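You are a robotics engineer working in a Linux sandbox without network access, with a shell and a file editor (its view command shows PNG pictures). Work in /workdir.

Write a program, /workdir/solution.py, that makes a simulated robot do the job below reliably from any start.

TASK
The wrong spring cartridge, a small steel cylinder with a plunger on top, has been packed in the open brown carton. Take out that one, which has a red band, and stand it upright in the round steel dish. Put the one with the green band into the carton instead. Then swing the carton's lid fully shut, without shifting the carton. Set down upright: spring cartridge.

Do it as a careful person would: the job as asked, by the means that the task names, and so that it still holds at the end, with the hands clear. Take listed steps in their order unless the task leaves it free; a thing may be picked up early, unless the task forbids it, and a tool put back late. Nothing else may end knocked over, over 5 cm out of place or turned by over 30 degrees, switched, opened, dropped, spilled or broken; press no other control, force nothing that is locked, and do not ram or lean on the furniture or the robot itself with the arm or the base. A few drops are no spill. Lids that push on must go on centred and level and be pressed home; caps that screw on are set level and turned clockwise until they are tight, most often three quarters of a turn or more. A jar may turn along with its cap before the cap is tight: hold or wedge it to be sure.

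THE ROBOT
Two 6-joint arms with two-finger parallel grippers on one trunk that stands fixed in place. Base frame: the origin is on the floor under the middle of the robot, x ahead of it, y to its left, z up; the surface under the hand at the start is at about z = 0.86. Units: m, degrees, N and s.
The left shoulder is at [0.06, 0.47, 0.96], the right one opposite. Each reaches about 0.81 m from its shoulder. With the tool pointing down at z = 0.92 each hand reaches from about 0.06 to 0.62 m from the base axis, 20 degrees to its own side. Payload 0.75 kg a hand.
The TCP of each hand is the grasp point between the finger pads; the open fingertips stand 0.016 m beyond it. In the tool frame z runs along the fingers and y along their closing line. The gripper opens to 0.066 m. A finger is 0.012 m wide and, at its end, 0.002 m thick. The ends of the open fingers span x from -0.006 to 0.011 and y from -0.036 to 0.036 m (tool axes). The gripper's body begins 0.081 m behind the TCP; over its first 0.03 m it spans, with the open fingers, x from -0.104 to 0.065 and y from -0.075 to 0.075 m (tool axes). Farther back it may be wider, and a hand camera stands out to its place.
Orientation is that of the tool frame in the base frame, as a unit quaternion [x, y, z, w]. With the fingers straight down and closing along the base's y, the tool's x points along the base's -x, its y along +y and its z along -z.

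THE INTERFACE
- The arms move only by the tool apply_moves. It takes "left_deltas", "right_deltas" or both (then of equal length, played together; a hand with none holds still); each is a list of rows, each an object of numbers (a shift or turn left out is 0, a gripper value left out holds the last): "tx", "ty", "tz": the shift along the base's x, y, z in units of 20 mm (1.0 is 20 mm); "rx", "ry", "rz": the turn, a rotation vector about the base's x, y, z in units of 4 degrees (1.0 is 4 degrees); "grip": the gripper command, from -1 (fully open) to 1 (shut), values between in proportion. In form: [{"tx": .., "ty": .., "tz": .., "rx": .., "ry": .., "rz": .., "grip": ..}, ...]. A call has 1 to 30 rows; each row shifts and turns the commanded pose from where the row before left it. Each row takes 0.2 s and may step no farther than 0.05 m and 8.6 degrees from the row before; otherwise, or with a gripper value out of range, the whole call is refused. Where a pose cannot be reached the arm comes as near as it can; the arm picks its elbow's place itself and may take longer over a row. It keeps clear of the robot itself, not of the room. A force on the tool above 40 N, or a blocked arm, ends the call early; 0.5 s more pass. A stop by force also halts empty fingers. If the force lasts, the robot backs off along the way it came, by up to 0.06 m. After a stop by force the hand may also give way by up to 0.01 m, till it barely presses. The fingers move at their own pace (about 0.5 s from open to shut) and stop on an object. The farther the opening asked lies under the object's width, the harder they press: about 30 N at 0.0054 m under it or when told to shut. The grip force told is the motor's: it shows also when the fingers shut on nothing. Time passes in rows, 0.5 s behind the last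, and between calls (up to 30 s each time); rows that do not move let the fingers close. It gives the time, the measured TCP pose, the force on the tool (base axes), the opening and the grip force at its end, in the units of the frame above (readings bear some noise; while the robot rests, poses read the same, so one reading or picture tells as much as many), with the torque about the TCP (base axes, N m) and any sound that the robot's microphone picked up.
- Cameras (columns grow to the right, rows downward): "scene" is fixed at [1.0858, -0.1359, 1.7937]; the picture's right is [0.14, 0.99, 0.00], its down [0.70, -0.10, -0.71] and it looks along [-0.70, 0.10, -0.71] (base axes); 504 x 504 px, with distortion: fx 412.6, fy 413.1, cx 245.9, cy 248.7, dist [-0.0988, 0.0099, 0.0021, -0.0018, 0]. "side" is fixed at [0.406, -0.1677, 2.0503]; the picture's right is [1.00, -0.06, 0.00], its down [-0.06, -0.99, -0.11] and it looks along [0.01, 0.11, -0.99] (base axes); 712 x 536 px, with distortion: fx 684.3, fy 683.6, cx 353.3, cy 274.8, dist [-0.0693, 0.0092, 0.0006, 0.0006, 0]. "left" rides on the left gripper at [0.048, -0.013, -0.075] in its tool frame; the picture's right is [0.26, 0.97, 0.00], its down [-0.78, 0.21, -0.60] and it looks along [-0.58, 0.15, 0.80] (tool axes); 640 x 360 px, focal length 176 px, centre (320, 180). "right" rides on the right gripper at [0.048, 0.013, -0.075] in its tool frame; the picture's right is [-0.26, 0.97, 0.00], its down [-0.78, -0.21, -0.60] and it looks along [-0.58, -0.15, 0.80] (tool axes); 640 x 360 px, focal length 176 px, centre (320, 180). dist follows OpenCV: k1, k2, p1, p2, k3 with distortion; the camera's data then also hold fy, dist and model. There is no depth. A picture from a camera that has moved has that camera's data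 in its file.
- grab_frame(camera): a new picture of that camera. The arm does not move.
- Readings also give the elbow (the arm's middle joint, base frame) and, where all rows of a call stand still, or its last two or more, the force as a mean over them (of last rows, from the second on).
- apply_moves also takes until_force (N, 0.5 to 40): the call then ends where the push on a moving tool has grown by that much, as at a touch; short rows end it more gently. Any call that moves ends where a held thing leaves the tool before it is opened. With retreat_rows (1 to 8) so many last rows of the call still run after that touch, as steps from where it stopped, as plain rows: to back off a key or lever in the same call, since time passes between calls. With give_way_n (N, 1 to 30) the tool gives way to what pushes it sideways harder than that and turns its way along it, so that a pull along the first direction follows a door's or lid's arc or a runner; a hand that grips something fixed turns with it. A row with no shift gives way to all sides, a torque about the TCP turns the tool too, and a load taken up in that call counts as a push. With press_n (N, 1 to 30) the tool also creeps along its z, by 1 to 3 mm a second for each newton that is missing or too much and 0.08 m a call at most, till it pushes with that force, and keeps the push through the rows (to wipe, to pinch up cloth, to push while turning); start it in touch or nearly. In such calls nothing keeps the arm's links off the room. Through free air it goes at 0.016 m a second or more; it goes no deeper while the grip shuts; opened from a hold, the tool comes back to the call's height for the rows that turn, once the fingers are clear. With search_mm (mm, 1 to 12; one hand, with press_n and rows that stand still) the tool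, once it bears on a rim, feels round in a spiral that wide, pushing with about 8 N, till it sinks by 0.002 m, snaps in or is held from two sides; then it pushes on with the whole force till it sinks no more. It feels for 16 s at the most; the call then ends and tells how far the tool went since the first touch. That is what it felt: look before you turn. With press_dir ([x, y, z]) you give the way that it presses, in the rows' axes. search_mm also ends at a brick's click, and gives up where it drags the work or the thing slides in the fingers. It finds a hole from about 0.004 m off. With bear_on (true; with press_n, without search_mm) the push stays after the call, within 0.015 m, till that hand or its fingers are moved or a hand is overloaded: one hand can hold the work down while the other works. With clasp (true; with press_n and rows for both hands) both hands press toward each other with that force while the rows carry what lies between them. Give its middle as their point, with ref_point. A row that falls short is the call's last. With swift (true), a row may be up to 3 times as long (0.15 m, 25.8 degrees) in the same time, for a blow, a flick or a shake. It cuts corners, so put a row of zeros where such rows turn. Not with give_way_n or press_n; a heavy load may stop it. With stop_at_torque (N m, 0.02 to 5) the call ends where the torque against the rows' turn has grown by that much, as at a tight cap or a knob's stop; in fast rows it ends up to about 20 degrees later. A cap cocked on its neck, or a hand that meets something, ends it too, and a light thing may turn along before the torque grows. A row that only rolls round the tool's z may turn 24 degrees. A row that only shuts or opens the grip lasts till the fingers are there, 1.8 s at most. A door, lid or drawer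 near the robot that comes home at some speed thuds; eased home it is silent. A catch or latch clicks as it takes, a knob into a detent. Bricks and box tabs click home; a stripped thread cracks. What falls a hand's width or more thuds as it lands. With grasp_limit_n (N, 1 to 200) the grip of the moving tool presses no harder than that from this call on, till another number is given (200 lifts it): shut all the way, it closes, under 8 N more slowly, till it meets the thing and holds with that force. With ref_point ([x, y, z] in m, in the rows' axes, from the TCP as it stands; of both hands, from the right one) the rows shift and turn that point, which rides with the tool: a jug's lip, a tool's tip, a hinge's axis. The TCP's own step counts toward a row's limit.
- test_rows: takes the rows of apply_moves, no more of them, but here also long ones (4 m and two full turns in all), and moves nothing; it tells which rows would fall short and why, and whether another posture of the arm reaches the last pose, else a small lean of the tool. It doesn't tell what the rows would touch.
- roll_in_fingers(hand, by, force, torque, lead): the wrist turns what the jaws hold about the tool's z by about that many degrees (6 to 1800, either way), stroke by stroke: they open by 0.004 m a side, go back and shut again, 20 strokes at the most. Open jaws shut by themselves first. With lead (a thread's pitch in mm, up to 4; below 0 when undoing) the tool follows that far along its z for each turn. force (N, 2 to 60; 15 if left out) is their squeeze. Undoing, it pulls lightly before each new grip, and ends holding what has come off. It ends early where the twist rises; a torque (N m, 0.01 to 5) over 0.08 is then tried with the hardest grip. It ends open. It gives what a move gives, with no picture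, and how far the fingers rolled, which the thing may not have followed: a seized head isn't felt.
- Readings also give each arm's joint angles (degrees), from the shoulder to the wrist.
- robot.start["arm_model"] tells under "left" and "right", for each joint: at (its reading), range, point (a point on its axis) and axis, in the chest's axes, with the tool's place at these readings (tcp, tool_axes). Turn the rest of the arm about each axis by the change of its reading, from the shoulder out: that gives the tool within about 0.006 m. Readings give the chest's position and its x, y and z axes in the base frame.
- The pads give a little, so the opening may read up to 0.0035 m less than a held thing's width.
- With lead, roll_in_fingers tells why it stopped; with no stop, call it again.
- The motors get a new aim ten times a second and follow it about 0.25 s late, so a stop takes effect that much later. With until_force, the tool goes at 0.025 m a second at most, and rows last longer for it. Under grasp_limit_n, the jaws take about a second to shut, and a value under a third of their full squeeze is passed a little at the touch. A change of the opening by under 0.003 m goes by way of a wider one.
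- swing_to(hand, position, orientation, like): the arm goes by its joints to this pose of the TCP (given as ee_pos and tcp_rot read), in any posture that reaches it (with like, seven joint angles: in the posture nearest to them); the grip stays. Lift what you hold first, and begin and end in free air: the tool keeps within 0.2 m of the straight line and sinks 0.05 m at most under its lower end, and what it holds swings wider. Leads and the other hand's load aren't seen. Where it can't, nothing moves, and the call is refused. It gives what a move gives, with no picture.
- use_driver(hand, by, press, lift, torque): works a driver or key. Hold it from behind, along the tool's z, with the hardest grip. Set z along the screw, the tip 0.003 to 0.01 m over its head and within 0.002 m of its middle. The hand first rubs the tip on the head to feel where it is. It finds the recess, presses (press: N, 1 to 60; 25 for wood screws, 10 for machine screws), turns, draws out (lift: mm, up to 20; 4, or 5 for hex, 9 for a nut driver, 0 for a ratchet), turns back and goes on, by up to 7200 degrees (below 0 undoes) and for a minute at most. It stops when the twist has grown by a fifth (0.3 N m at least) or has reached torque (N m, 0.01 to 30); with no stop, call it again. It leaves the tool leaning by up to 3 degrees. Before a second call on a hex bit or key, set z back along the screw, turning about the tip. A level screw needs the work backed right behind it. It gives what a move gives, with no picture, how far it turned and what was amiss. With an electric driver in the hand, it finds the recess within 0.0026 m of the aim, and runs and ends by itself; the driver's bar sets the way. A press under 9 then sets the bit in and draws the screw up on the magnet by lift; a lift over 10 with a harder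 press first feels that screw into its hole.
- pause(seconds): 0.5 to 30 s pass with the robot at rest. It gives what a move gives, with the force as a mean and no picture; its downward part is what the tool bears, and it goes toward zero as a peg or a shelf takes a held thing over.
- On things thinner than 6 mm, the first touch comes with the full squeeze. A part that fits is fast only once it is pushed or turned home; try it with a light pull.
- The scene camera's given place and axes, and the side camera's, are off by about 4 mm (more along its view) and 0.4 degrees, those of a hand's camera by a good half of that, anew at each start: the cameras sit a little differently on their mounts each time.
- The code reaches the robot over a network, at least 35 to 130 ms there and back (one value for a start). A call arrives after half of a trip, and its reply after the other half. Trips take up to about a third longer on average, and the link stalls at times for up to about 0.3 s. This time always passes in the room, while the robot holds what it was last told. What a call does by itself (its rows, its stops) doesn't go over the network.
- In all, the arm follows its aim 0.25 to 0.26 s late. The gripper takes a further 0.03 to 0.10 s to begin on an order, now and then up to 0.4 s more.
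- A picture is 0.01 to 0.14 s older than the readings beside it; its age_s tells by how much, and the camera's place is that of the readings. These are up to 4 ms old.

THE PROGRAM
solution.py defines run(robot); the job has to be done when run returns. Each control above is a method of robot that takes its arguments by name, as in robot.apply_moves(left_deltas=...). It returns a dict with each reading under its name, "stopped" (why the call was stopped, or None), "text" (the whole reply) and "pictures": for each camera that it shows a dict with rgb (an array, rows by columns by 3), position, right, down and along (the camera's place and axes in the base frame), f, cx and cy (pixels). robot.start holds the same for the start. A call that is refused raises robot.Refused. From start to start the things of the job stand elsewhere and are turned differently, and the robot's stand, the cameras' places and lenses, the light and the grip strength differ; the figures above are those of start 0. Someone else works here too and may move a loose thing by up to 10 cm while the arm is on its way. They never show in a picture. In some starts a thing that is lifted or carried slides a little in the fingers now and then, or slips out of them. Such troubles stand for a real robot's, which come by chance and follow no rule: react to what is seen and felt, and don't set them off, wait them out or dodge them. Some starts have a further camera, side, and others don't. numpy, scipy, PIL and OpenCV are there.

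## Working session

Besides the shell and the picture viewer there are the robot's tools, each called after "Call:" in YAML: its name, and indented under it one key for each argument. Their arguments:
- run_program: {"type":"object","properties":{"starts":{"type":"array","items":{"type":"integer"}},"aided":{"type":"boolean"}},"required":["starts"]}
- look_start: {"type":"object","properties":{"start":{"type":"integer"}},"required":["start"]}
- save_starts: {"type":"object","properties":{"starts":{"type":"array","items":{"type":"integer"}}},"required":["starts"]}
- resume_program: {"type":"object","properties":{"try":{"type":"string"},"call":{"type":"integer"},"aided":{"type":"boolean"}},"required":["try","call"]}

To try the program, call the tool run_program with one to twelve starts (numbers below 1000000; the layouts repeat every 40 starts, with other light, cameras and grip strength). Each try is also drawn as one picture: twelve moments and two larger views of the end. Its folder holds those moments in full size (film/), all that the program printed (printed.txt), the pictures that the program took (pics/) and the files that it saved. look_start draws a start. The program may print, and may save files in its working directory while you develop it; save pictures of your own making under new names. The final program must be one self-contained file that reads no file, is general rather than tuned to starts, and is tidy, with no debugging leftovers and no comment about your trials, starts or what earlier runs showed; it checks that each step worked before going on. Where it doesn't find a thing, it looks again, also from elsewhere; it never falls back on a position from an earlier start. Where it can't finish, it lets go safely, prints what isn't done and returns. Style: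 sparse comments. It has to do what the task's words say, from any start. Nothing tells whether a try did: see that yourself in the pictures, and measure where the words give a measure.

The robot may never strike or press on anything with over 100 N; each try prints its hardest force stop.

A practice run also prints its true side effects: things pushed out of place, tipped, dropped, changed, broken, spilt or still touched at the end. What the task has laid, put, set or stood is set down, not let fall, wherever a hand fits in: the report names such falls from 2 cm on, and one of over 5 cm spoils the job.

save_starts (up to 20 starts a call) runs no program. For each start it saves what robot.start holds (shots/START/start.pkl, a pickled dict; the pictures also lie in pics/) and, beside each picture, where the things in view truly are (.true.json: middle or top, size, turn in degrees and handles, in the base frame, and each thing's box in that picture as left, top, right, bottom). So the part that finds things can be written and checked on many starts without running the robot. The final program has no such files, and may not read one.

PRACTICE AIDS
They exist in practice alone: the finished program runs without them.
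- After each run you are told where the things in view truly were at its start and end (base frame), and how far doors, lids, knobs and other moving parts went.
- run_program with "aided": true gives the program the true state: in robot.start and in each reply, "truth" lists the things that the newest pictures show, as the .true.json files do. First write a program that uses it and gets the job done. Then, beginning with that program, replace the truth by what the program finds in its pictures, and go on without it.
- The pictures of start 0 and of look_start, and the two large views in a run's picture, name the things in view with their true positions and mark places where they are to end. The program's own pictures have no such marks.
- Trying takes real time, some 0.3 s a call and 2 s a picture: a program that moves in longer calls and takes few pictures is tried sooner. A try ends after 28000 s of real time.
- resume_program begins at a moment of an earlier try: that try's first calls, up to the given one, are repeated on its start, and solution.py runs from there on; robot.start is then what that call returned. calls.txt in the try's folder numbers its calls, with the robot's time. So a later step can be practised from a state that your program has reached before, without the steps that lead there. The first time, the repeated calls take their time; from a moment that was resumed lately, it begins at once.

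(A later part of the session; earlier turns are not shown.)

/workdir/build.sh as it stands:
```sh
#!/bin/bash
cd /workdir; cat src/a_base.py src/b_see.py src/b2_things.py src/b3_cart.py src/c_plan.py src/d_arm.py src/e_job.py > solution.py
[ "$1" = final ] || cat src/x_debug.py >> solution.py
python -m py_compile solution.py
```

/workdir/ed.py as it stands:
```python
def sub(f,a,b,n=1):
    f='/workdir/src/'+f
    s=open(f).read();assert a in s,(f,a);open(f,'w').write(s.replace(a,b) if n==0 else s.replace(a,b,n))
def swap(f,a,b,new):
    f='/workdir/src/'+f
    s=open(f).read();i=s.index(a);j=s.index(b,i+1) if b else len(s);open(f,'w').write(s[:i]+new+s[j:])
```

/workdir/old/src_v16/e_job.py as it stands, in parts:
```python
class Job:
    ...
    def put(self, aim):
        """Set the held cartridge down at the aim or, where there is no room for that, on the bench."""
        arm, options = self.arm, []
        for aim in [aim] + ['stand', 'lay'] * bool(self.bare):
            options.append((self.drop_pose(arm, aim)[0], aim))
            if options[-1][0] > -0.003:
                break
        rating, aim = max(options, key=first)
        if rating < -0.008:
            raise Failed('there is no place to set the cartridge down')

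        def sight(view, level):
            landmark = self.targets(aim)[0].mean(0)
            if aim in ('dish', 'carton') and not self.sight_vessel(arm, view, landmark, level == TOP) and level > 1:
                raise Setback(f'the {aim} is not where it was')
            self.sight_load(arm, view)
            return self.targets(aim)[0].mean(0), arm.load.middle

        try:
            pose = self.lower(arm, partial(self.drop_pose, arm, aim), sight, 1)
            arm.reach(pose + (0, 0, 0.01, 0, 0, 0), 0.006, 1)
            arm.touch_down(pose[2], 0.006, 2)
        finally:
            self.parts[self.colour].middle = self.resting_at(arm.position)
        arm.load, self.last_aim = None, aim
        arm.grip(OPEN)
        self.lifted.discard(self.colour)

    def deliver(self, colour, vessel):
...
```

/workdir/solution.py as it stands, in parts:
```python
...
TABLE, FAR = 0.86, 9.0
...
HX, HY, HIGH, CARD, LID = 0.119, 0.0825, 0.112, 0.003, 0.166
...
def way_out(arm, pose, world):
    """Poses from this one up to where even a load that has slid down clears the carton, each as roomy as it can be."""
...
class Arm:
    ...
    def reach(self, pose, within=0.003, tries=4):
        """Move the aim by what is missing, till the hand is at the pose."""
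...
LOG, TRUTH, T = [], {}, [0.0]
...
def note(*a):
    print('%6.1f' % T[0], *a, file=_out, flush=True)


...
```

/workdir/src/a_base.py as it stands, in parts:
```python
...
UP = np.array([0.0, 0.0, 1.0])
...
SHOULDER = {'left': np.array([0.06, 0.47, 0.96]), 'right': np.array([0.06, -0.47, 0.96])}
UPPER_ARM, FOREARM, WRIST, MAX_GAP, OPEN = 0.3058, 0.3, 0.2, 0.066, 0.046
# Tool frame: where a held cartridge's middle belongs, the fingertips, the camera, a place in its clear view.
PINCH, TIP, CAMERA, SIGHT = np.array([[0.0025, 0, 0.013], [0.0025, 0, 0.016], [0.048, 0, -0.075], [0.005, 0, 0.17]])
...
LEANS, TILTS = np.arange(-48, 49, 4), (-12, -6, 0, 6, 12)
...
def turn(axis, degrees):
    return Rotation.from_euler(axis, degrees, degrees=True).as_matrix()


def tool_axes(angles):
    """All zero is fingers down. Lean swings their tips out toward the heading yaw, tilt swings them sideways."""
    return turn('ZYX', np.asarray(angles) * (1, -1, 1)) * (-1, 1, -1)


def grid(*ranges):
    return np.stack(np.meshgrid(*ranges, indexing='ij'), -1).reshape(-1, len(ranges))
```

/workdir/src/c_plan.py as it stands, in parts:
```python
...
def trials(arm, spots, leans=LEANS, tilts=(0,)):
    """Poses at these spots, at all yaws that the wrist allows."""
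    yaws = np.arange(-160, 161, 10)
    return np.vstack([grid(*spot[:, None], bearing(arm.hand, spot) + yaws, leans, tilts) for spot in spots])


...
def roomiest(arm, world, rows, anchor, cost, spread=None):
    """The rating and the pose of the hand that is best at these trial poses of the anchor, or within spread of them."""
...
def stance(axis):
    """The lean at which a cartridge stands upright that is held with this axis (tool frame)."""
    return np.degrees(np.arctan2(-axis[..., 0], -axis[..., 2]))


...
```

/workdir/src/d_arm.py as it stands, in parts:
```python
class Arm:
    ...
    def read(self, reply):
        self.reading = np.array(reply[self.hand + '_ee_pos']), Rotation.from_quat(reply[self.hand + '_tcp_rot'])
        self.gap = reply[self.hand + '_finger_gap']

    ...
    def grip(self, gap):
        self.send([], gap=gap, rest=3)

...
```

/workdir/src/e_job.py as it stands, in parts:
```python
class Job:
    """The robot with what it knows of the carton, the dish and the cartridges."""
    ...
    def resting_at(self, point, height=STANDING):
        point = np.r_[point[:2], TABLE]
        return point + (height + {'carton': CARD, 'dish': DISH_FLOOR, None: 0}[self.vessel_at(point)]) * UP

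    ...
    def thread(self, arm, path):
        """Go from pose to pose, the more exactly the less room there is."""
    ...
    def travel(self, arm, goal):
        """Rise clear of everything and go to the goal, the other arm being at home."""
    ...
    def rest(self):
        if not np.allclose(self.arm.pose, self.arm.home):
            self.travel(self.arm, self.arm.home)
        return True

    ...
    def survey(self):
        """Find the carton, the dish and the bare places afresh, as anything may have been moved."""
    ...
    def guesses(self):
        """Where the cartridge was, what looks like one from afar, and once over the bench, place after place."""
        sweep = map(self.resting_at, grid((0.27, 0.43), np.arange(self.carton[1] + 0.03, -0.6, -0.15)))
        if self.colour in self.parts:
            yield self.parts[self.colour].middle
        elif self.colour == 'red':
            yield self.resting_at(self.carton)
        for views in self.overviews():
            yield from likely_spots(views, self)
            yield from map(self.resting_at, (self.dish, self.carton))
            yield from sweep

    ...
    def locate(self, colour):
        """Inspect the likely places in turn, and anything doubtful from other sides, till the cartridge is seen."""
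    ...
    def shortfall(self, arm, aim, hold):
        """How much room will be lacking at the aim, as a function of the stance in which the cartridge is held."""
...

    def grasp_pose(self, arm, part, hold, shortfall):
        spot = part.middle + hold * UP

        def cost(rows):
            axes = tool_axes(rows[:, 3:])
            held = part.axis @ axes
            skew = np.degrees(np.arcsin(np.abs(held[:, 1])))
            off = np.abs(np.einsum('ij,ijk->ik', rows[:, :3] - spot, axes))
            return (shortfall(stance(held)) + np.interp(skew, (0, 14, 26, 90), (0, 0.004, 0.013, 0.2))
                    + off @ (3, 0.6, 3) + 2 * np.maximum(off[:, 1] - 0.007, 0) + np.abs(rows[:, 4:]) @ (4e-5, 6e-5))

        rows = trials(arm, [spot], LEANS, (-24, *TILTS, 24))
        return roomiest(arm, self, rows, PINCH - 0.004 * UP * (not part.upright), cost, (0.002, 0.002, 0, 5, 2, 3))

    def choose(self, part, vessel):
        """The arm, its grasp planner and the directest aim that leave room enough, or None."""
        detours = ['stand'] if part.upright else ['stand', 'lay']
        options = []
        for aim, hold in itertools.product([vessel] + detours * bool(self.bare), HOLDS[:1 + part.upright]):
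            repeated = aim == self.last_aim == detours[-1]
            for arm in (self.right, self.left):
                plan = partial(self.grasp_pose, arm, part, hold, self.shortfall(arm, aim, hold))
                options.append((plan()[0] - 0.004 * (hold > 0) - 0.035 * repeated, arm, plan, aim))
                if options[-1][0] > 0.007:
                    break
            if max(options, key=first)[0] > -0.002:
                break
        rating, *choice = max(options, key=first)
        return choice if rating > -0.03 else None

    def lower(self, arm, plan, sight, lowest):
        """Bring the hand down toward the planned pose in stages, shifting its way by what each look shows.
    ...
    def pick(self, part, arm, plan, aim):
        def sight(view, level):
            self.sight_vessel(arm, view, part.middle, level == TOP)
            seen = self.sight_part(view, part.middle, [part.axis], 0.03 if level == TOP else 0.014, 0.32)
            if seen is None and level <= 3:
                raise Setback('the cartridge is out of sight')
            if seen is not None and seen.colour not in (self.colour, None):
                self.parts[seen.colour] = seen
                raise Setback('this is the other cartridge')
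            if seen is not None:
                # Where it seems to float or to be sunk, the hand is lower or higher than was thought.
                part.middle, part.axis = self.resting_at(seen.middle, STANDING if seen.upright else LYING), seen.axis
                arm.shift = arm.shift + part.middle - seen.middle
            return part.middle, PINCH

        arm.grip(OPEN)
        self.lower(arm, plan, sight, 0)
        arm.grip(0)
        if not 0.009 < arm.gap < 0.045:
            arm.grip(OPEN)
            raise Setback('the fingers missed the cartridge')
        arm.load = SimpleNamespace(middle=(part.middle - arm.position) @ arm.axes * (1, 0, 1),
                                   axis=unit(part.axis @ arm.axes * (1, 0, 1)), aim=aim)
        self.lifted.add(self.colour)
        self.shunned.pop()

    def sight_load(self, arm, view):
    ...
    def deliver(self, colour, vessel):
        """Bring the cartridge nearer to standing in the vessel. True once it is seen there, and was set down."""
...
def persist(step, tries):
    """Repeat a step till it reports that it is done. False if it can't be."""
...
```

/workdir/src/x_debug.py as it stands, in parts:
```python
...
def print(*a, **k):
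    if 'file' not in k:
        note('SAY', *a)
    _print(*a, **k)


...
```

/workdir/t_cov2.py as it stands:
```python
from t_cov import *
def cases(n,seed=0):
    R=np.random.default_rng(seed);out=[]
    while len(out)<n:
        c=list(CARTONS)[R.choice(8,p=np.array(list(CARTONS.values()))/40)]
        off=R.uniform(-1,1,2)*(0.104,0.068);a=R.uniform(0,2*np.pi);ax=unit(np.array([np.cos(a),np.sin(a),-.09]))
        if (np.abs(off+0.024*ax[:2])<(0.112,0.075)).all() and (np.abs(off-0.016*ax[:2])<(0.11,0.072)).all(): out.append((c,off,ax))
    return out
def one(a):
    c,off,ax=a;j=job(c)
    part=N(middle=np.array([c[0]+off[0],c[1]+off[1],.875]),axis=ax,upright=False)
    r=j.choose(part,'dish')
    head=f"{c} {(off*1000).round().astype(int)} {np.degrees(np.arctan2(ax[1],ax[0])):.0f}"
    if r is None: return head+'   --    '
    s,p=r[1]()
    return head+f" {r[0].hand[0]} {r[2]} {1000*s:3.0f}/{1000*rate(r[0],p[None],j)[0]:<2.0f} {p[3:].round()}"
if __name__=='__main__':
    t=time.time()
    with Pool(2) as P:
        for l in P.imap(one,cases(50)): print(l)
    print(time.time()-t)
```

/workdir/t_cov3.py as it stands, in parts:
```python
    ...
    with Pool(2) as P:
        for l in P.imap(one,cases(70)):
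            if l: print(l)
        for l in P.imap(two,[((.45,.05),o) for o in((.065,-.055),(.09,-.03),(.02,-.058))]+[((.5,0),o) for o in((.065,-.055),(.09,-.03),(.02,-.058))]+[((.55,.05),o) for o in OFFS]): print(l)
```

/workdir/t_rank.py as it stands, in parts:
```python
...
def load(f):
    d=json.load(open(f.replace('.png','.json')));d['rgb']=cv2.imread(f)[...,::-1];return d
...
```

```bash
cd /workdir && python - <<'E'
from ed import *
sub('a_base.py',"UPPER_ARM, FOREARM, WRIST, MAX_GAP, OPEN = 0.3058, 0.3, 0.2, 0.066, 0.046",
"UPPER_ARM, FOREARM, WRIST = 0.3058, 0.3, 0.2\n# The fingers' openings: the widest, the usual one, and one that takes a cartridge lengthwise.\nMAX_GAP, OPEN, AGAPE = 0.066, 0.046, 0.057")
swap('e_job.py','    def grasp_pose(','    def choose(','''    def grasp_pose(self, arm, part, hold, shortfall, any_way):
        """Rating and pose for a grasp. With any_way, the fingers may shut aslant or lengthwise to get into a corner."""
        tilts = np.arange(-48, 49, 12) if any_way and part.upright else (-24, *TILTS, 24)
        skew_costs = (0, 0.004, 0.013, 0.02, 0.016) if any_way else (0, 0.004, 0.013, 0.1, 0.2)

        def cost(rows):
            axes = tool_axes(rows[:, 3:])
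            held = part.axis @ axes
            skew = np.degrees(np.arcsin(np.abs(held[:, 1])))
            spot = part.middle + (hold + 0.004 * held[:, 1:2] ** 2) * part.axis
            off = np.abs(np.einsum('ij,ijk->ik', rows[:, :3] - spot, axes))
            sideways = np.maximum(off[:, 1] - 0.007 * (1 - held[:, 1] ** 2), 0)
            return (shortfall(stance(held)) + np.interp(skew, (0, 14, 26, 55, 90), skew_costs)
                    + off @ (3, 0.6, 3) + 2 * sideways + np.abs(rows[:, 4:]) @ (4e-5, 6e-5))

        rows = trials(arm, [part.middle + hold * UP], LEANS, tilts)
        return roomiest(arm, self, rows, PINCH - 0.004 * UP * (not part.upright), cost, (0.002, 0.002, 0, 5, 2, 3))

''')
sub('e_job.py',"""            repeated = aim == self.last_aim == detours[-1]
            for arm in (self.right, self.left):
                plan = partial(self.grasp_pose, arm, part, hold, self.shortfall(arm, aim, hold))
""","""            last_resort = aim == detours[-1]
            repeated = last_resort and aim == self.last_aim
            for arm in (self.right, self.left):
                plan = partial(self.grasp_pose, arm, part, hold, self.shortfall(arm, aim, hold), last_resort)
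""")
sub('e_job.py',"""        arm.grip(OPEN)
        self.lower(arm, plan, sight, 0)
        arm.grip(0)
        if not 0.009 < arm.gap < 0.045:
            arm.grip(OPEN)
""","""        opening = AGAPE if aim == 'lay' else OPEN
        arm.grip(opening)
        self.lower(arm, plan, sight, 0)
        arm.grip(0)
        if not 0.009 < arm.gap < opening - 0.015:
            arm.grip(opening)
""")
sub('e_job.py',"""        sweep = map(self.resting_at, grid((0.27, 0.43), np.arange(self.carton[1] + 0.03, -0.6, -0.15)))
""","""        corners = self.carton[:2] + grid((-0.08, 0.08), (-0.045, 0.045)) @ turn('z', self.carton[2])[:2, :2].T
        sweep = map(self.resting_at, [*corners, *grid((0.27, 0.43), np.arange(self.carton[1] + 0.03, -0.6, -0.15))])
""")
E
grep -n "repeated\|rating > -0.03" src/e_job.py; python - <<'E'
s=open('/workdir/t_cov2.py').read().replace('cases(50)','cases(70)').replace("for l in P.imap(one,cases(70)): print(l)","for l in P.imap(one,cases(70)):\n            if '--' in l or float(l.split('/')[0].split()[-1])<-7: print(l)")
open('/workdir/t_cov2.py','w').write(s)
E
OMP_NUM_THREADS=1 python t_cov2.py; OMP_NUM_THREADS=1 python t_cov.py
```

```text
263:            repeated = last_resort and aim == self.last_aim
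266:                options.append((plan()[0] - 0.004 * (hold > 0) - 0.035 * repeated, arm, plan, aim))
272:        return choice if rating > -0.03 else None
(0.45, 0) [-48 -62] 6 r lay -28/-0 [-90.  13.  -3.]
(0.5, -0.05) [86 15] -97 r lay -16/5  [ 42.  32. -14.]
(0.5, -0.05) [-97  31] 63 r lay -28/1  [-16. -29.  14.]
(0.45, -0.1) [-78  23] -127 r lay -11/1  [-112.    5.  -18.]
(0.45, 0) [-24  68] -7 r lay -22/3  [84. 46.  8.]
(0.45, -0.05) [ 81 -37] -136 r lay -12/9  [-54.  42.  12.]
(0.5, -0.05) [-92 -22] 54   --    
(0.45, -0.05) [ 62 -37] 19 r lay -15/9  [-53.  44.  14.]
(0.45, -0.05) [-63 -56] -151 r lay -20/-1 [ 36. -22. -16.]
(0.45, -0.05) [48 58] -12 r lay -13/9  [ 90.  36. -12.]
(0.45, -0.1) [76 65] -15   --    
(0.45, -0.05) [98 53] -64   --    
(0.5, 0) [-90  46] 24   --    
(0.45, -0.05) [-14  63] -158 r lay -15/8  [90. 44. -0.]
(0.5, 0) [-78  50] 21 r lay -25/2  [136.  45. -11.]
(0.5, -0.05) [-53 -49] -119 r lay -16/2  [-90.   5. -10.]
(0.45, 0) [21 63] 26 r lay -19/5  [95. 47. -8.]
(0.5, -0.05) [-78 -58] 25   --    
(0.45, 0.05) [-38  29] 166 l lay  -8/1  [-22.  -1.  18.]
(0.45, -0.05) [ 60 -55] -152 r lay -19/4  [-93.  12.  15.]
(0.55, 0.05) [58 -2] 152 l lay  -9/2  [-30.  44.  20.]
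(0.5, -0.05) [-16  65] -9 r lay -16/5  [89. 46.  2.]
(0.45, -0.05) [53 56] 171 r lay -11/10 [ 89.  36. -11.]
(0.45, -0.05) [90 25] -63 r lay -20/3  [36. 39. -9.]
(0.55, 0.05) [-31 -45] 141 l lay -22/-4 [-35.  28.  -7.]
(0.45, -0.05) [-3 54] 31 r lay  -9/4  [37. 33. 13.]
(0.45, 0.05) [-36 -44] -117 r lay -25/-0 [-90.  -2.   3.]
65.17816281318665
               90,30     65,55     20,58    -20,58    -65,55    -90,30    -90,-30   -65,-55   -20,-58    20,-58    65,-55    90,-30    70,0     -70,0   
(0.45, -0.1) rdh  2/5  rdh  3/10 rdb  7/14 rdb  6/14 rdh  3/10 rdh  2/5  rdh  8/12 rdb -1/9  rdb 12/14 rdb 10/13 rdb  0/16 rdh  8/13 rdb  8/15 rdb  4/10
(0.45, -0.05) rdh  3/5  rdh  3/6  rdb  6/14 rdb  7/14 rdh  2/9  rdh  2/5  rdh  5/9  rdh  4/8  rdb 10/14 rdb  7/13 rdb -1/14 rdh  2/7  rdb  6/13 rdb  4/10
(0.45, 0)    rdh  3/5  rdh  3/9  rdb  6/14 rdb  6/14 rdh  3/6  rdh -1/5  rdh  3/6  rdh  4/8  rdb  1/4  rdb -4/11 rsb-11/9  rsb-12/6  rdb  5/12 rdh  8/9 
(0.45, 0.05) rsb -5/6  rdh  2/7  rdb -2/14 rdb  5/13 rsb -0/6  lsh -6/5  lsh -2/4  lsh -5/3  lsh -6/4  lsb-14/8  lsh-26/2  rsh-21/6  rdh -1/11 lsh  3/6 
(0.5, -0.1)  rdh  3/6  rdh  3/8  rdb  6/14 rdb  6/14 rdh  3/6  rsb -4/5  rdh  6/10 rdh  5/9  rdb 10/13 rdb  7/13 rdb  0/15 rdh  1/4  rdb  4/12 rdb  3/6 
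(0.5, -0.05) rsb -2/5  rdh  3/7  rdb  6/14 rdb  6/14 rdh  3/9  rdh -2/6  rdh  3/6  rdh  5/9  rdb  4/8  rdb -3/4  rsb-11/11 rsb -8/5  rdb  5/13 rdh  9/9 
(0.5, 0)     rsb -3/5  rdh  2/7  rdb -0/14 rdb  5/14 rsb  0/5  rdh -4/5  rdh -4/3  rdh -3/3  rdh-10/1  rsb-14/7  rsh-21/5  rsh-18/7  rdh  1/17 rdh  1/4 
(0.55, 0.05) lsh-23/5     --        --     rdh-19/1     --        --     lsh-11/3  lsh-21/4  lsh-22/0  lsb-17/7  lsh-22/6  lsh-23/4  lsb -8/3  lsh -6/4 
128.70320391654968
```

```bash
cd /workdir && python - <<'E'
from ed import *
sub('e_job.py',"return choice if rating > -0.03 else None","return choice if rating > -0.05 else None")
sub('e_job.py',"""        self.lifted.add(self.colour)
        self.shunned.pop()
""","""        self.last_aim = None
        self.lifted.add(self.colour)
        self.shunned.pop()
""")
E
cat > src/y_exp.py <<'E'


ROUNDS = 3


def grab(job):
    job.survey()
    if 'green' not in job.parts: job.locate('green')
    part = job.locate('red')
    job.pick(part, *job.choose(part, 'dish'))
    job.thread(job.arm, way_out(job.arm, job.arm.pose, job)[1:])
    return True


def drop(job, rng):
    arm = job.arm
    off = rng.choice([-1, 1], 2) * [(0.098, 0.06), (0.098, rng.uniform(0, 0.06)), (rng.uniform(0.03, 0.1), 0.06)][rng.integers(3)]
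    spot = np.r_[job.carton[:2] + off, TABLE + HIGH + 0.035]
    held = stance(arm.load.axis)
    yaw = rng.uniform(-100, 160)
    pose = roomiest(arm, job, trials(arm, [spot]), arm.load.middle, lambda r: -1e-4 * np.minimum(np.abs(r[:, 4] - held), 60) + 5e-5 * np.abs(r[:, 3] - yaw))[1]
    job.travel(arm, pose + (0, 0, 0.03, 0, 0, 0))
    arm.reach(pose)
    arm.load = None
    arm.grip(OPEN)
    note('DROP')
    job.parts['red'].middle = job.resting_at(job.carton)
    return True


def _run(robot):
    job = Job(robot)
    job.survey()
    rng = np.random.default_rng(int(1e7 * abs(job.dish[0])))
    for k in range(ROUNDS):
        if not persist(lambda: grab(job), 4) or not persist(lambda: drop(job, rng), 1): break
        t0, seen = T[0], []
        def step():
            try:
                job.deliver('red', 'dish')
            finally:
                seen.append(job.parts['red'])
            return True
        ok = persist(step, 8)
        print('ROUND', k, ok, 'tries', len(seen), 'time %.0f' % (T[0] - t0), job.last_aim, TRUTH['carton'], TRUTH['lid'], TRUTH['parts'])
        if not ok: break
    else:
        persist(lambda: job.deliver('red', 'dish'), 8)
    job.rest()
E
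./build.sh && cat src/y_exp.py >> solution.py && python -m py_compile solution.py
```

```text
(no output)
```

Call:
run_program:
  starts: [640,641,646,648]
  aided: true

```text
start 640: the program ran to its end; ended at 20 s after 12 calls; force stops 0; side effects: none; picture: runs/045_start640/film.png
truly, at the start (base frame, m): spring cartridge middle [0.5, -0.099, 0.876], turned -90.0 degrees; dish top [0.494, -0.302, 0.874], turned -1.0 degrees; spring cartridge middle [0.364, -0.324, 0.873], turned -138.0 degrees; parts carton middle [0.5, -0.1, 0.916], turned 0.0 degrees; carton lid middle [0.5, 0.011, 1.054], turned to 110.1 degrees (shut 0.0, open 175.0); cartridge plunger middle [0.364, -0.324, 0.892], slid to -0.0 (shut 0.0, open 0.009); steel parts dish middle [0.494, -0.302, 0.881], turned -1.0 degrees; tester power switch middle [0.578, 0.57, 0.895], turned to -35.0 degrees (shut -35.0, open 35.0); gauge spindle middle [0.639, 0.235, 0.998], slid to -0.0 (shut 0.0, open 0.03)
truly, at the end (base frame, m): spring cartridge middle [0.5, -0.099, 0.876], turned -90.0 degrees; dish top [0.494, -0.302, 0.874], turned -1.0 degrees; spring cartridge middle [0.364, -0.324, 0.873], turned -138.0 degrees; parts carton middle [0.5, -0.1, 0.916], turned 0.0 degrees; carton lid middle [0.5, 0.011, 1.054], turned to 110.1 degrees (shut 0.0, open 175.0); cartridge plunger middle [0.5, -0.099, 0.895], slid to -0.0 (shut 0.0, open 0.009); steel parts dish middle [0.494, -0.302, 0.881], turned -1.0 degrees; carton tuck flap middle [0.5, 0.027, 1.128], turned to -4.0 degrees (shut -4.0, open 35.0); cartridge plunger middle [0.364, -0.324, 0.892], slid to -0.0 (shut 0.0, open 0.009); bagged adjusting bolt middle [0.723, -0.238, 0.865], turned -7.0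 degrees; long adjusting screw middle [0.708, -0.306, 0.866], turned -33.0 degrees; short adjusting bolt middle [0.708, -0.314, 0.864], turned -25.0 degrees; short adjusting bolt middle [0.69, -0.34, 0.863], turned -112.0 degrees; round spring post middle [0.728, -0.284, 0.862], turned -174.0 degrees; hex spring post middle [0.696, -0.346, 0.863], turned -109.0 degrees; socket screw middle [0.702, -0.34, 0.865], turned 71.0 degrees
truly, parts that move: carton lid turns from 0 (shut) to 175 (open) degrees: 110.1 at the start, 110.1 to 110.1 on the way, 110.1 at the end; cartridge plunger slides from 0 (shut) to 9 (open) mm: -0 at the start, -0 to -0 on the way, -0 at the end; tester power switch turns from -35 (shut) to 35 (open) degrees: -35 at the start, -35 to -35 on the way, -35 at the end; gauge spindle slides from 0 (shut) to 30 (open) mm: -0 at the start, -0 to -0 on the way, -0 at the end; carton tuck flap turns from -4 (shut) to 35 (open) degrees: -4 at the start, -4 to -4 on the way, -4 at the end
)
  File "solution.py", line 1093, in choose
    options.append((plan()[0] - 0.004 * (hold > 0) - 0.035 * repeated, arm, plan, aim))
                    ~~~~^^
  File "solution.py", line 1373, in g
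    after(r, *a)
    ~~~~~^^^^^^^
TypeError: <lambda>() takes 6 positional arguments but 7 were given

start 641: the program ran to its end; ended at 22 s after 12 calls; force stops 0; side effects: none; picture: runs/045_start641/film.png
truly, at the start (base frame, m): spring cartridge middle [0.45, 0.051, 0.876], turned -90.0 degrees; dish top [0.47, -0.15, 0.874], turned -90.0 degrees; spring cartridge middle [0.24, -0.209, 0.873], turned 157.0 degrees; parts carton middle [0.45, 0.05, 0.916], turned 0.0 degrees; carton lid middle [0.45, 0.161, 1.054], turned to 110.1 degrees (shut 0.0, open 175.0); carton tuck flap middle [0.45, 0.177, 1.128], turned to -4.0 degrees (shut -4.0, open 35.0); lifting lever middle [0.579, 0.321, 1.044], turned to 0.0 degrees (shut 0.0, open 30.0); gauge zero key middle [0.579, 0.385, 0.985], slid to -0.0 (shut 0.0, open 0.002); gauge spindle middle [0.589, 0.385, 0.998], slid to -0.0 (shut 0.0, open 0.03); sample key middle [0.52, 0.52, 0.888], slid to -0.0 (shut 0.0, open 0.002); tare key middle [0.52, 0.546, 0.888], slid to -0.0 (shut 0.0, open 0.002); cartridge plunger middle [0.24, -0.209, 0.892], slid to -0.0 (shut 0.0, open 0.009); height gauge middle [0.615, 0.385, 0.967], turned -90.0 degrees; counting scale middle [0.61, 0.57, 0.886], turned -90.0 degrees; bagged timing belt middle [0.627, -0.458, 0.865], turned 6.0 degrees
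truly, at the end (base frame, m): spring cartridge middle [0.45, 0.051, 0.876], turned -90.0 degrees; dish top [0.47, -0.15, 0.874], turned -90.0 degrees; spring cartridge middle [0.24, -0.209, 0.873], turned 157.0 degrees; parts carton middle [0.45, 0.05, 0.916], turned 0.0 degrees; carton lid middle [0.45, 0.161, 1.054], turned to 110.1 degrees (shut 0.0, open 175.0); cartridge plunger middle [0.45, 0.051, 0.895], slid to -0.0 (shut 0.0, open 0.009); steel parts dish middle [0.47, -0.15, 0.881], turned -90.0 degrees; carton tuck flap middle [0.45, 0.177, 1.128], turned to -4.0 degrees (shut -4.0, open 35.0); cartridge plunger middle [0.24, -0.209, 0.892], slid to -0.0 (shut 0.0, open 0.009); bagged adjusting bolt middle [0.673, -0.088, 0.865], turned -7.0 degrees; long adjusting screw middle [0.658, -0.156, 0.866], turned -33.0 degrees; short adjusting bolt middle [0.658, -0.164, 0.864], turned -25.0 degrees; lifting lever middle [0.579, 0.321, 1.044], turned to 0.0 degrees (shut 0.0, open 30.0); short adjusting bolt middle [0.64, -0.19, 0.863], turned -112.0 degrees; gauge zero key middle [0.579, 0.385, 0.985], slid to -0.0 (shut 0.0, open 0.002); gauge spindle middle [0.589, 0.385, 0.998], slid to -0.0 (shut 0.0, open 0.03)
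truly, parts that move: carton lid turns from 0 (shut) to 175 (open) degrees: 110.1 at the start, 110.1 to 110.1 on the way, 110.1 at the end; carton tuck flap turns from -4 (shut) to 35 (open) degrees: -4 at the start, -4 to -4 on the way, -4 at the end; lifting lever turns from 0 (shut) to 30 (open) degrees: 0 at the start, 0 to 0 on the way, 0 at the end; gauge zero key slides from 0 (shut) to 2 (open) mm: -0 at the start, -0 to -0 on the way, -0 at the end; gauge spindle slides from 0 (shut) to 30 (open) mm: -0 at the start, -0 to -0 on the way, -0 at the end; sample key slides from 0 (shut) to 2 (open) mm: -0 at the start, -0 to -0 on the way, -0 at the end; tare key slides from 0 (shut) to 2 (open) mm: -0 at the start, -0 to -0 on the way, -0 at the end; cartridge plunger slides from 0 (shut) to 9 (open) mm: -0 at the start, -0 to -0 on the way, -0 at the end
)
  File "solution.py", line 1093, in choose
    options.append((plan()[0] - 0.004 * (hold > 0) - 0.035 * repeated, arm, plan, aim))
                    ~~~~^^
  File "solution.py", line 1373, in g
    after(r, *a)
    ~~~~~^^^^^^^
TypeError: <lambda>() takes 6 positional arguments but 7 were given

start 646: the program ran to its end; ended at 20 s after 12 calls; force stops 0; side effects: none; picture: runs/045_start646/film.png
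truly, at the start (base frame, m): spring cartridge middle [0.45, -0.049, 0.876], turned -90.0 degrees; dish top [0.421, -0.332, 0.874], turned -159.0 degrees; spring cartridge middle [0.282, -0.134, 0.873], turned 150.0 degrees; parts carton middle [0.45, -0.05, 0.916], turned 0.0 degrees; carton lid middle [0.45, 0.061, 1.054], turned to 110.1 degrees (shut 0.0, open 175.0); steel parts dish middle [0.421, -0.332, 0.881], turned -159.0 degrees; tare key middle [0.52, 0.446, 0.888], slid to -0.0 (shut 0.0, open 0.002); sample key middle [0.52, 0.42, 0.888], slid to -0.0 (shut 0.0, open 0.002); gauge zero key middle [0.579, 0.285, 0.985], slid to -0.0 (shut 0.0, open 0.002); gauge spindle middle [0.589, 0.285, 0.998], slid to -0.0 (shut 0.0, open 0.03); tester power switch middle [0.528, 0.62, 0.895], turned to -35.0 degrees (shut -35.0, open 35.0); lifting lever middle [0.579, 0.221, 1.044], turned to 0.0 degrees (shut 0.0, open 30.0); counting scale middle [0.61, 0.47, 0.886], turned -90.0 degrees; carton tuck flap middle [0.45, 0.077, 1.128], turned to -4.0 degrees (shut -4.0, open 35.0); cartridge plunger middle [0.282, -0.134, 0.892], slid to -0.0 (shut 0.0, open 0.009); bagged timing belt middle [0.62, -0.43, 0.865], turned 16.0 degrees
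truly, at the end (base frame, m): spring cartridge middle [0.45, -0.049, 0.876], turned -90.0 degrees; dish top [0.421, -0.332, 0.874], turned -159.0 degrees; spring cartridge middle [0.282, -0.134, 0.873], turned 150.0 degrees; parts carton middle [0.45, -0.05, 0.916], turned 0.0 degrees; carton lid middle [0.45, 0.061, 1.054], turned to 110.1 degrees (shut 0.0, open 175.0); cartridge plunger middle [0.45, -0.049, 0.895], slid to -0.0 (shut 0.0, open 0.009); cartridge plunger middle [0.282, -0.134, 0.892], slid to -0.0 (shut 0.0, open 0.009); carton tuck flap middle [0.45, 0.077, 1.128], turned to -4.0 degrees (shut -4.0, open 35.0); steel parts dish middle [0.421, -0.332, 0.881], turned -159.0 degrees; bagged adjusting bolt middle [0.673, -0.188, 0.865], turned -7.0 degrees; long adjusting screw middle [0.658, -0.256, 0.866], turned -33.0 degrees; short adjusting bolt middle [0.658, -0.264, 0.864], turned -25.0 degrees; short adjusting bolt middle [0.64, -0.29, 0.863], turned -112.0 degrees; tare key middle [0.52, 0.446, 0.888], slid to -0.0 (shut 0.0, open 0.002); round spring post middle [0.678, -0.234, 0.862], turned -174.0 degrees; socket screw middle [0.655, -0.278, 0.862], turned 113.0 degrees
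truly, parts that move: carton lid turns from 0 (shut) to 175 (open) degrees: 110.1 at the start, 110.1 to 110.1 on the way, 110.1 at the end; tare key slides from 0 (shut) to 2 (open) mm: -0 at the start, -0 to -0 on the way, -0 at the end; sample key slides from 0 (shut) to 2 (open) mm: -0 at the start, -0 to -0 on the way, -0 at the end; gauge zero key slides from 0 (shut) to 2 (open) mm: -0 at the start, -0 to -0 on the way, -0 at the end; gauge spindle slides from 0 (shut) to 30 (open) mm: -0 at the start, -0 to -0 on the way, -0 at the end; tester power switch turns from -35 (shut) to 35 (open) degrees: -35 at the start, -35 to -35 on the way, -35 at the end; lifting lever turns from 0 (shut) to 30 (open) degrees: 0 at the start, 0 to 0 on the way, 0 at the end; carton tuck flap turns from -4 (shut) to 35 (open) degrees: -4 at the start, -4 to -4 on the way, -4 at the end
)
  File "solution.py", line 1093, in choose
    options.append((plan()[0] - 0.004 * (hold > 0) - 0.035 * repeated, arm, plan, aim))
                    ~~~~^^
  File "solution.py", line 1373, in g
    after(r, *a)
    ~~~~~^^^^^^^
TypeError: <lambda>() takes 6 positional arguments but 7 were given

start 648: the program ran to its end; ended at 20 s after 12 calls; force stops 0; side effects: none; picture: runs/045_start648/film.png
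truly, at the start (base frame, m): spring cartridge middle [0.5, -0.049, 0.876], turned -90.0 degrees; dish top [0.435, -0.354, 0.874], turned 170.0 degrees; spring cartridge middle [0.416, -0.164, 0.873], turned -157.0 degrees; parts carton middle [0.5, -0.05, 0.916], turned 0.0 degrees; carton lid middle [0.5, 0.061, 1.054], turned to 110.1 degrees (shut 0.0, open 175.0); steel parts dish middle [0.435, -0.354, 0.881], turned 170.0 degrees; tare key middle [0.57, 0.446, 0.888], slid to -0.0 (shut 0.0, open 0.002); sample key middle [0.57, 0.42, 0.888], slid to -0.0 (shut 0.0, open 0.002); tester power switch middle [0.578, 0.62, 0.895], turned to -35.0 degrees (shut -35.0, open 35.0); gauge zero key middle [0.629, 0.285, 0.985], slid to -0.0 (shut 0.0, open 0.002); gauge spindle middle [0.639, 0.285, 0.998], slid to -0.0 (shut 0.0, open 0.03); cartridge plunger middle [0.416, -0.164, 0.892], slid to -0.0 (shut 0.0, open 0.009); lifting lever middle [0.629, 0.221, 1.044], turned to 0.0 degrees (shut 0.0, open 30.0); carton tuck flap middle [0.5, 0.077, 1.128], turned to -4.0 degrees (shut -4.0, open 35.0)
truly, at the end (base frame, m): spring cartridge middle [0.5, -0.049, 0.876], turned -90.0 degrees; dish top [0.435, -0.354, 0.874], turned 170.0 degrees; spring cartridge middle [0.416, -0.164, 0.873], turned -157.0 degrees; parts carton middle [0.5, -0.05, 0.916], turned 0.0 degrees; carton lid middle [0.5, 0.061, 1.054], turned to 110.1 degrees (shut 0.0, open 175.0); cartridge plunger middle [0.416, -0.164, 0.892], slid to -0.0 (shut 0.0, open 0.009); cartridge plunger middle [0.5, -0.049, 0.895], slid to -0.0 (shut 0.0, open 0.009); carton tuck flap middle [0.5, 0.077, 1.128], turned to -4.0 degrees (shut -4.0, open 35.0); steel parts dish middle [0.435, -0.354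, 0.881], turned 170.0 degrees; bagged adjusting bolt middle [0.723, -0.188, 0.865], turned -7.0 degrees; long adjusting screw middle [0.708, -0.256, 0.866], turned -33.0 degrees; short adjusting bolt middle [0.708, -0.264, 0.864], turned -25.0 degrees; short adjusting bolt middle [0.69, -0.29, 0.863], turned -112.0 degrees; round spring post middle [0.728, -0.234, 0.862], turned -174.0 degrees; hex spring post middle [0.696, -0.296, 0.863], turned -109.0 degrees; socket screw middle [0.702, -0.29, 0.865], turned 71.0 degrees
truly, parts that move: carton lid turns from 0 (shut) to 175 (open) degrees: 110.1 at the start, 110.1 to 110.1 on the way, 110.1 at the end; tare key slides from 0 (shut) to 2 (open) mm: -0 at the start, -0 to -0 on the way, -0 at the end; sample key slides from 0 (shut) to 2 (open) mm: -0 at the start, -0 to -0 on the way, -0 at the end; tester power switch turns from -35 (shut) to 35 (open) degrees: -35 at the start, -35 to -35 on the way, -35 at the end; gauge zero key slides from 0 (shut) to 2 (open) mm: -0 at the start, -0 to -0 on the way, -0 at the end; gauge spindle slides from 0 (shut) to 30 (open) mm: -0 at the start, -0 to -0 on the way, -0 at the end; cartridge plunger slides from 0 (shut) to 9 (open) mm: -0 at the start, -0 to -0 on the way, -0 at the end; lifting lever turns from 0 (shut) to 30 (open) degrees: 0 at the start, 0 to 0 on the way, 0 at the end
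)
  File "solution.py", line 1093, in choose
    options.append((plan()[0] - 0.004 * (hold > 0) - 0.035 * repeated, arm, plan, aim))
                    ~~~~^^
  File "solution.py", line 1373, in g
    after(r, *a)
    ~~~~~^^^^^^^
TypeError: <lambda>() takes 6 positional arguments but 7 were given
```

```bash
cd /workdir && ls && ls src && cat build.sh && grep -n "grasp_pose" src/*.py
```

```text
__pycache__
br.py
build.sh
cam.py
chk.py
common.py
crop.py
ed.py
geo.py
grip.py
head.py
mh.py
mont.py
mv.py
o1
o2
old
pics
runs
shots
solution.py
src
start0
summ.py
t_5.py
t_620.py
t_all.py
t_b5.py
t_bare.py
t_blob.py
t_c.py
t_cal.py
t_ch.py
t_corner.py
t_cov.py
t_cov2.py
t_cov3.py
t_dish.py
t_disp.py
t_f.py
t_feas.py
t_fg.py
t_fg2.py
t_fg3.py
t_fg4.py
t_fit.py
t_fr.py
t_glob.py
t_hand.py
t_hd.py
t_last.py
t_lay.py
t_ld.py
t_lid.py
t_lid2.py
t_ls.py
t_m.py
t_m620.py
t_map.py
t_map2.py
t_map3.py
t_mc.py
t_mc2.py
t_nom.py
t_ov.py
t_plan.py
t_rank.py
t_rt.py
t_show.py
t_sl2.py
t_sl3.py
t_slip.py
t_span.py
t_tw.py
t_wide.py
t_wide2.py
t_z.py
t_z2.py
v
vw.py
z.py
a_base.py
b2_things.py
b3_cart.py
b_see.py
c_plan.py
d_arm.py
e_job.py
x_debug.py
y_exp.py
#!/bin/bash
cd /workdir; cat src/a_base.py src/b_see.py src/b2_things.py src/b3_cart.py src/c_plan.py src/d_arm.py src/e_job.py > solution.py
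[ "$1" = final ] || cat src/x_debug.py >> solution.py
python -m py_compile solution.py
src/e_job.py:239:    def grasp_pose(self, arm, part, hold, shortfall, any_way):
src/e_job.py:265:                plan = partial(self.grasp_pose, arm, part, hold, self.shortfall(arm, aim, hold), last_resort)
src/x_debug.py:99:wrap(Job, 'grasp_pose', lambda r, j, arm, part, hold, s: note('   grasp', arm.hand, hold, mm(r[0]), pose_text(r[1])))
```

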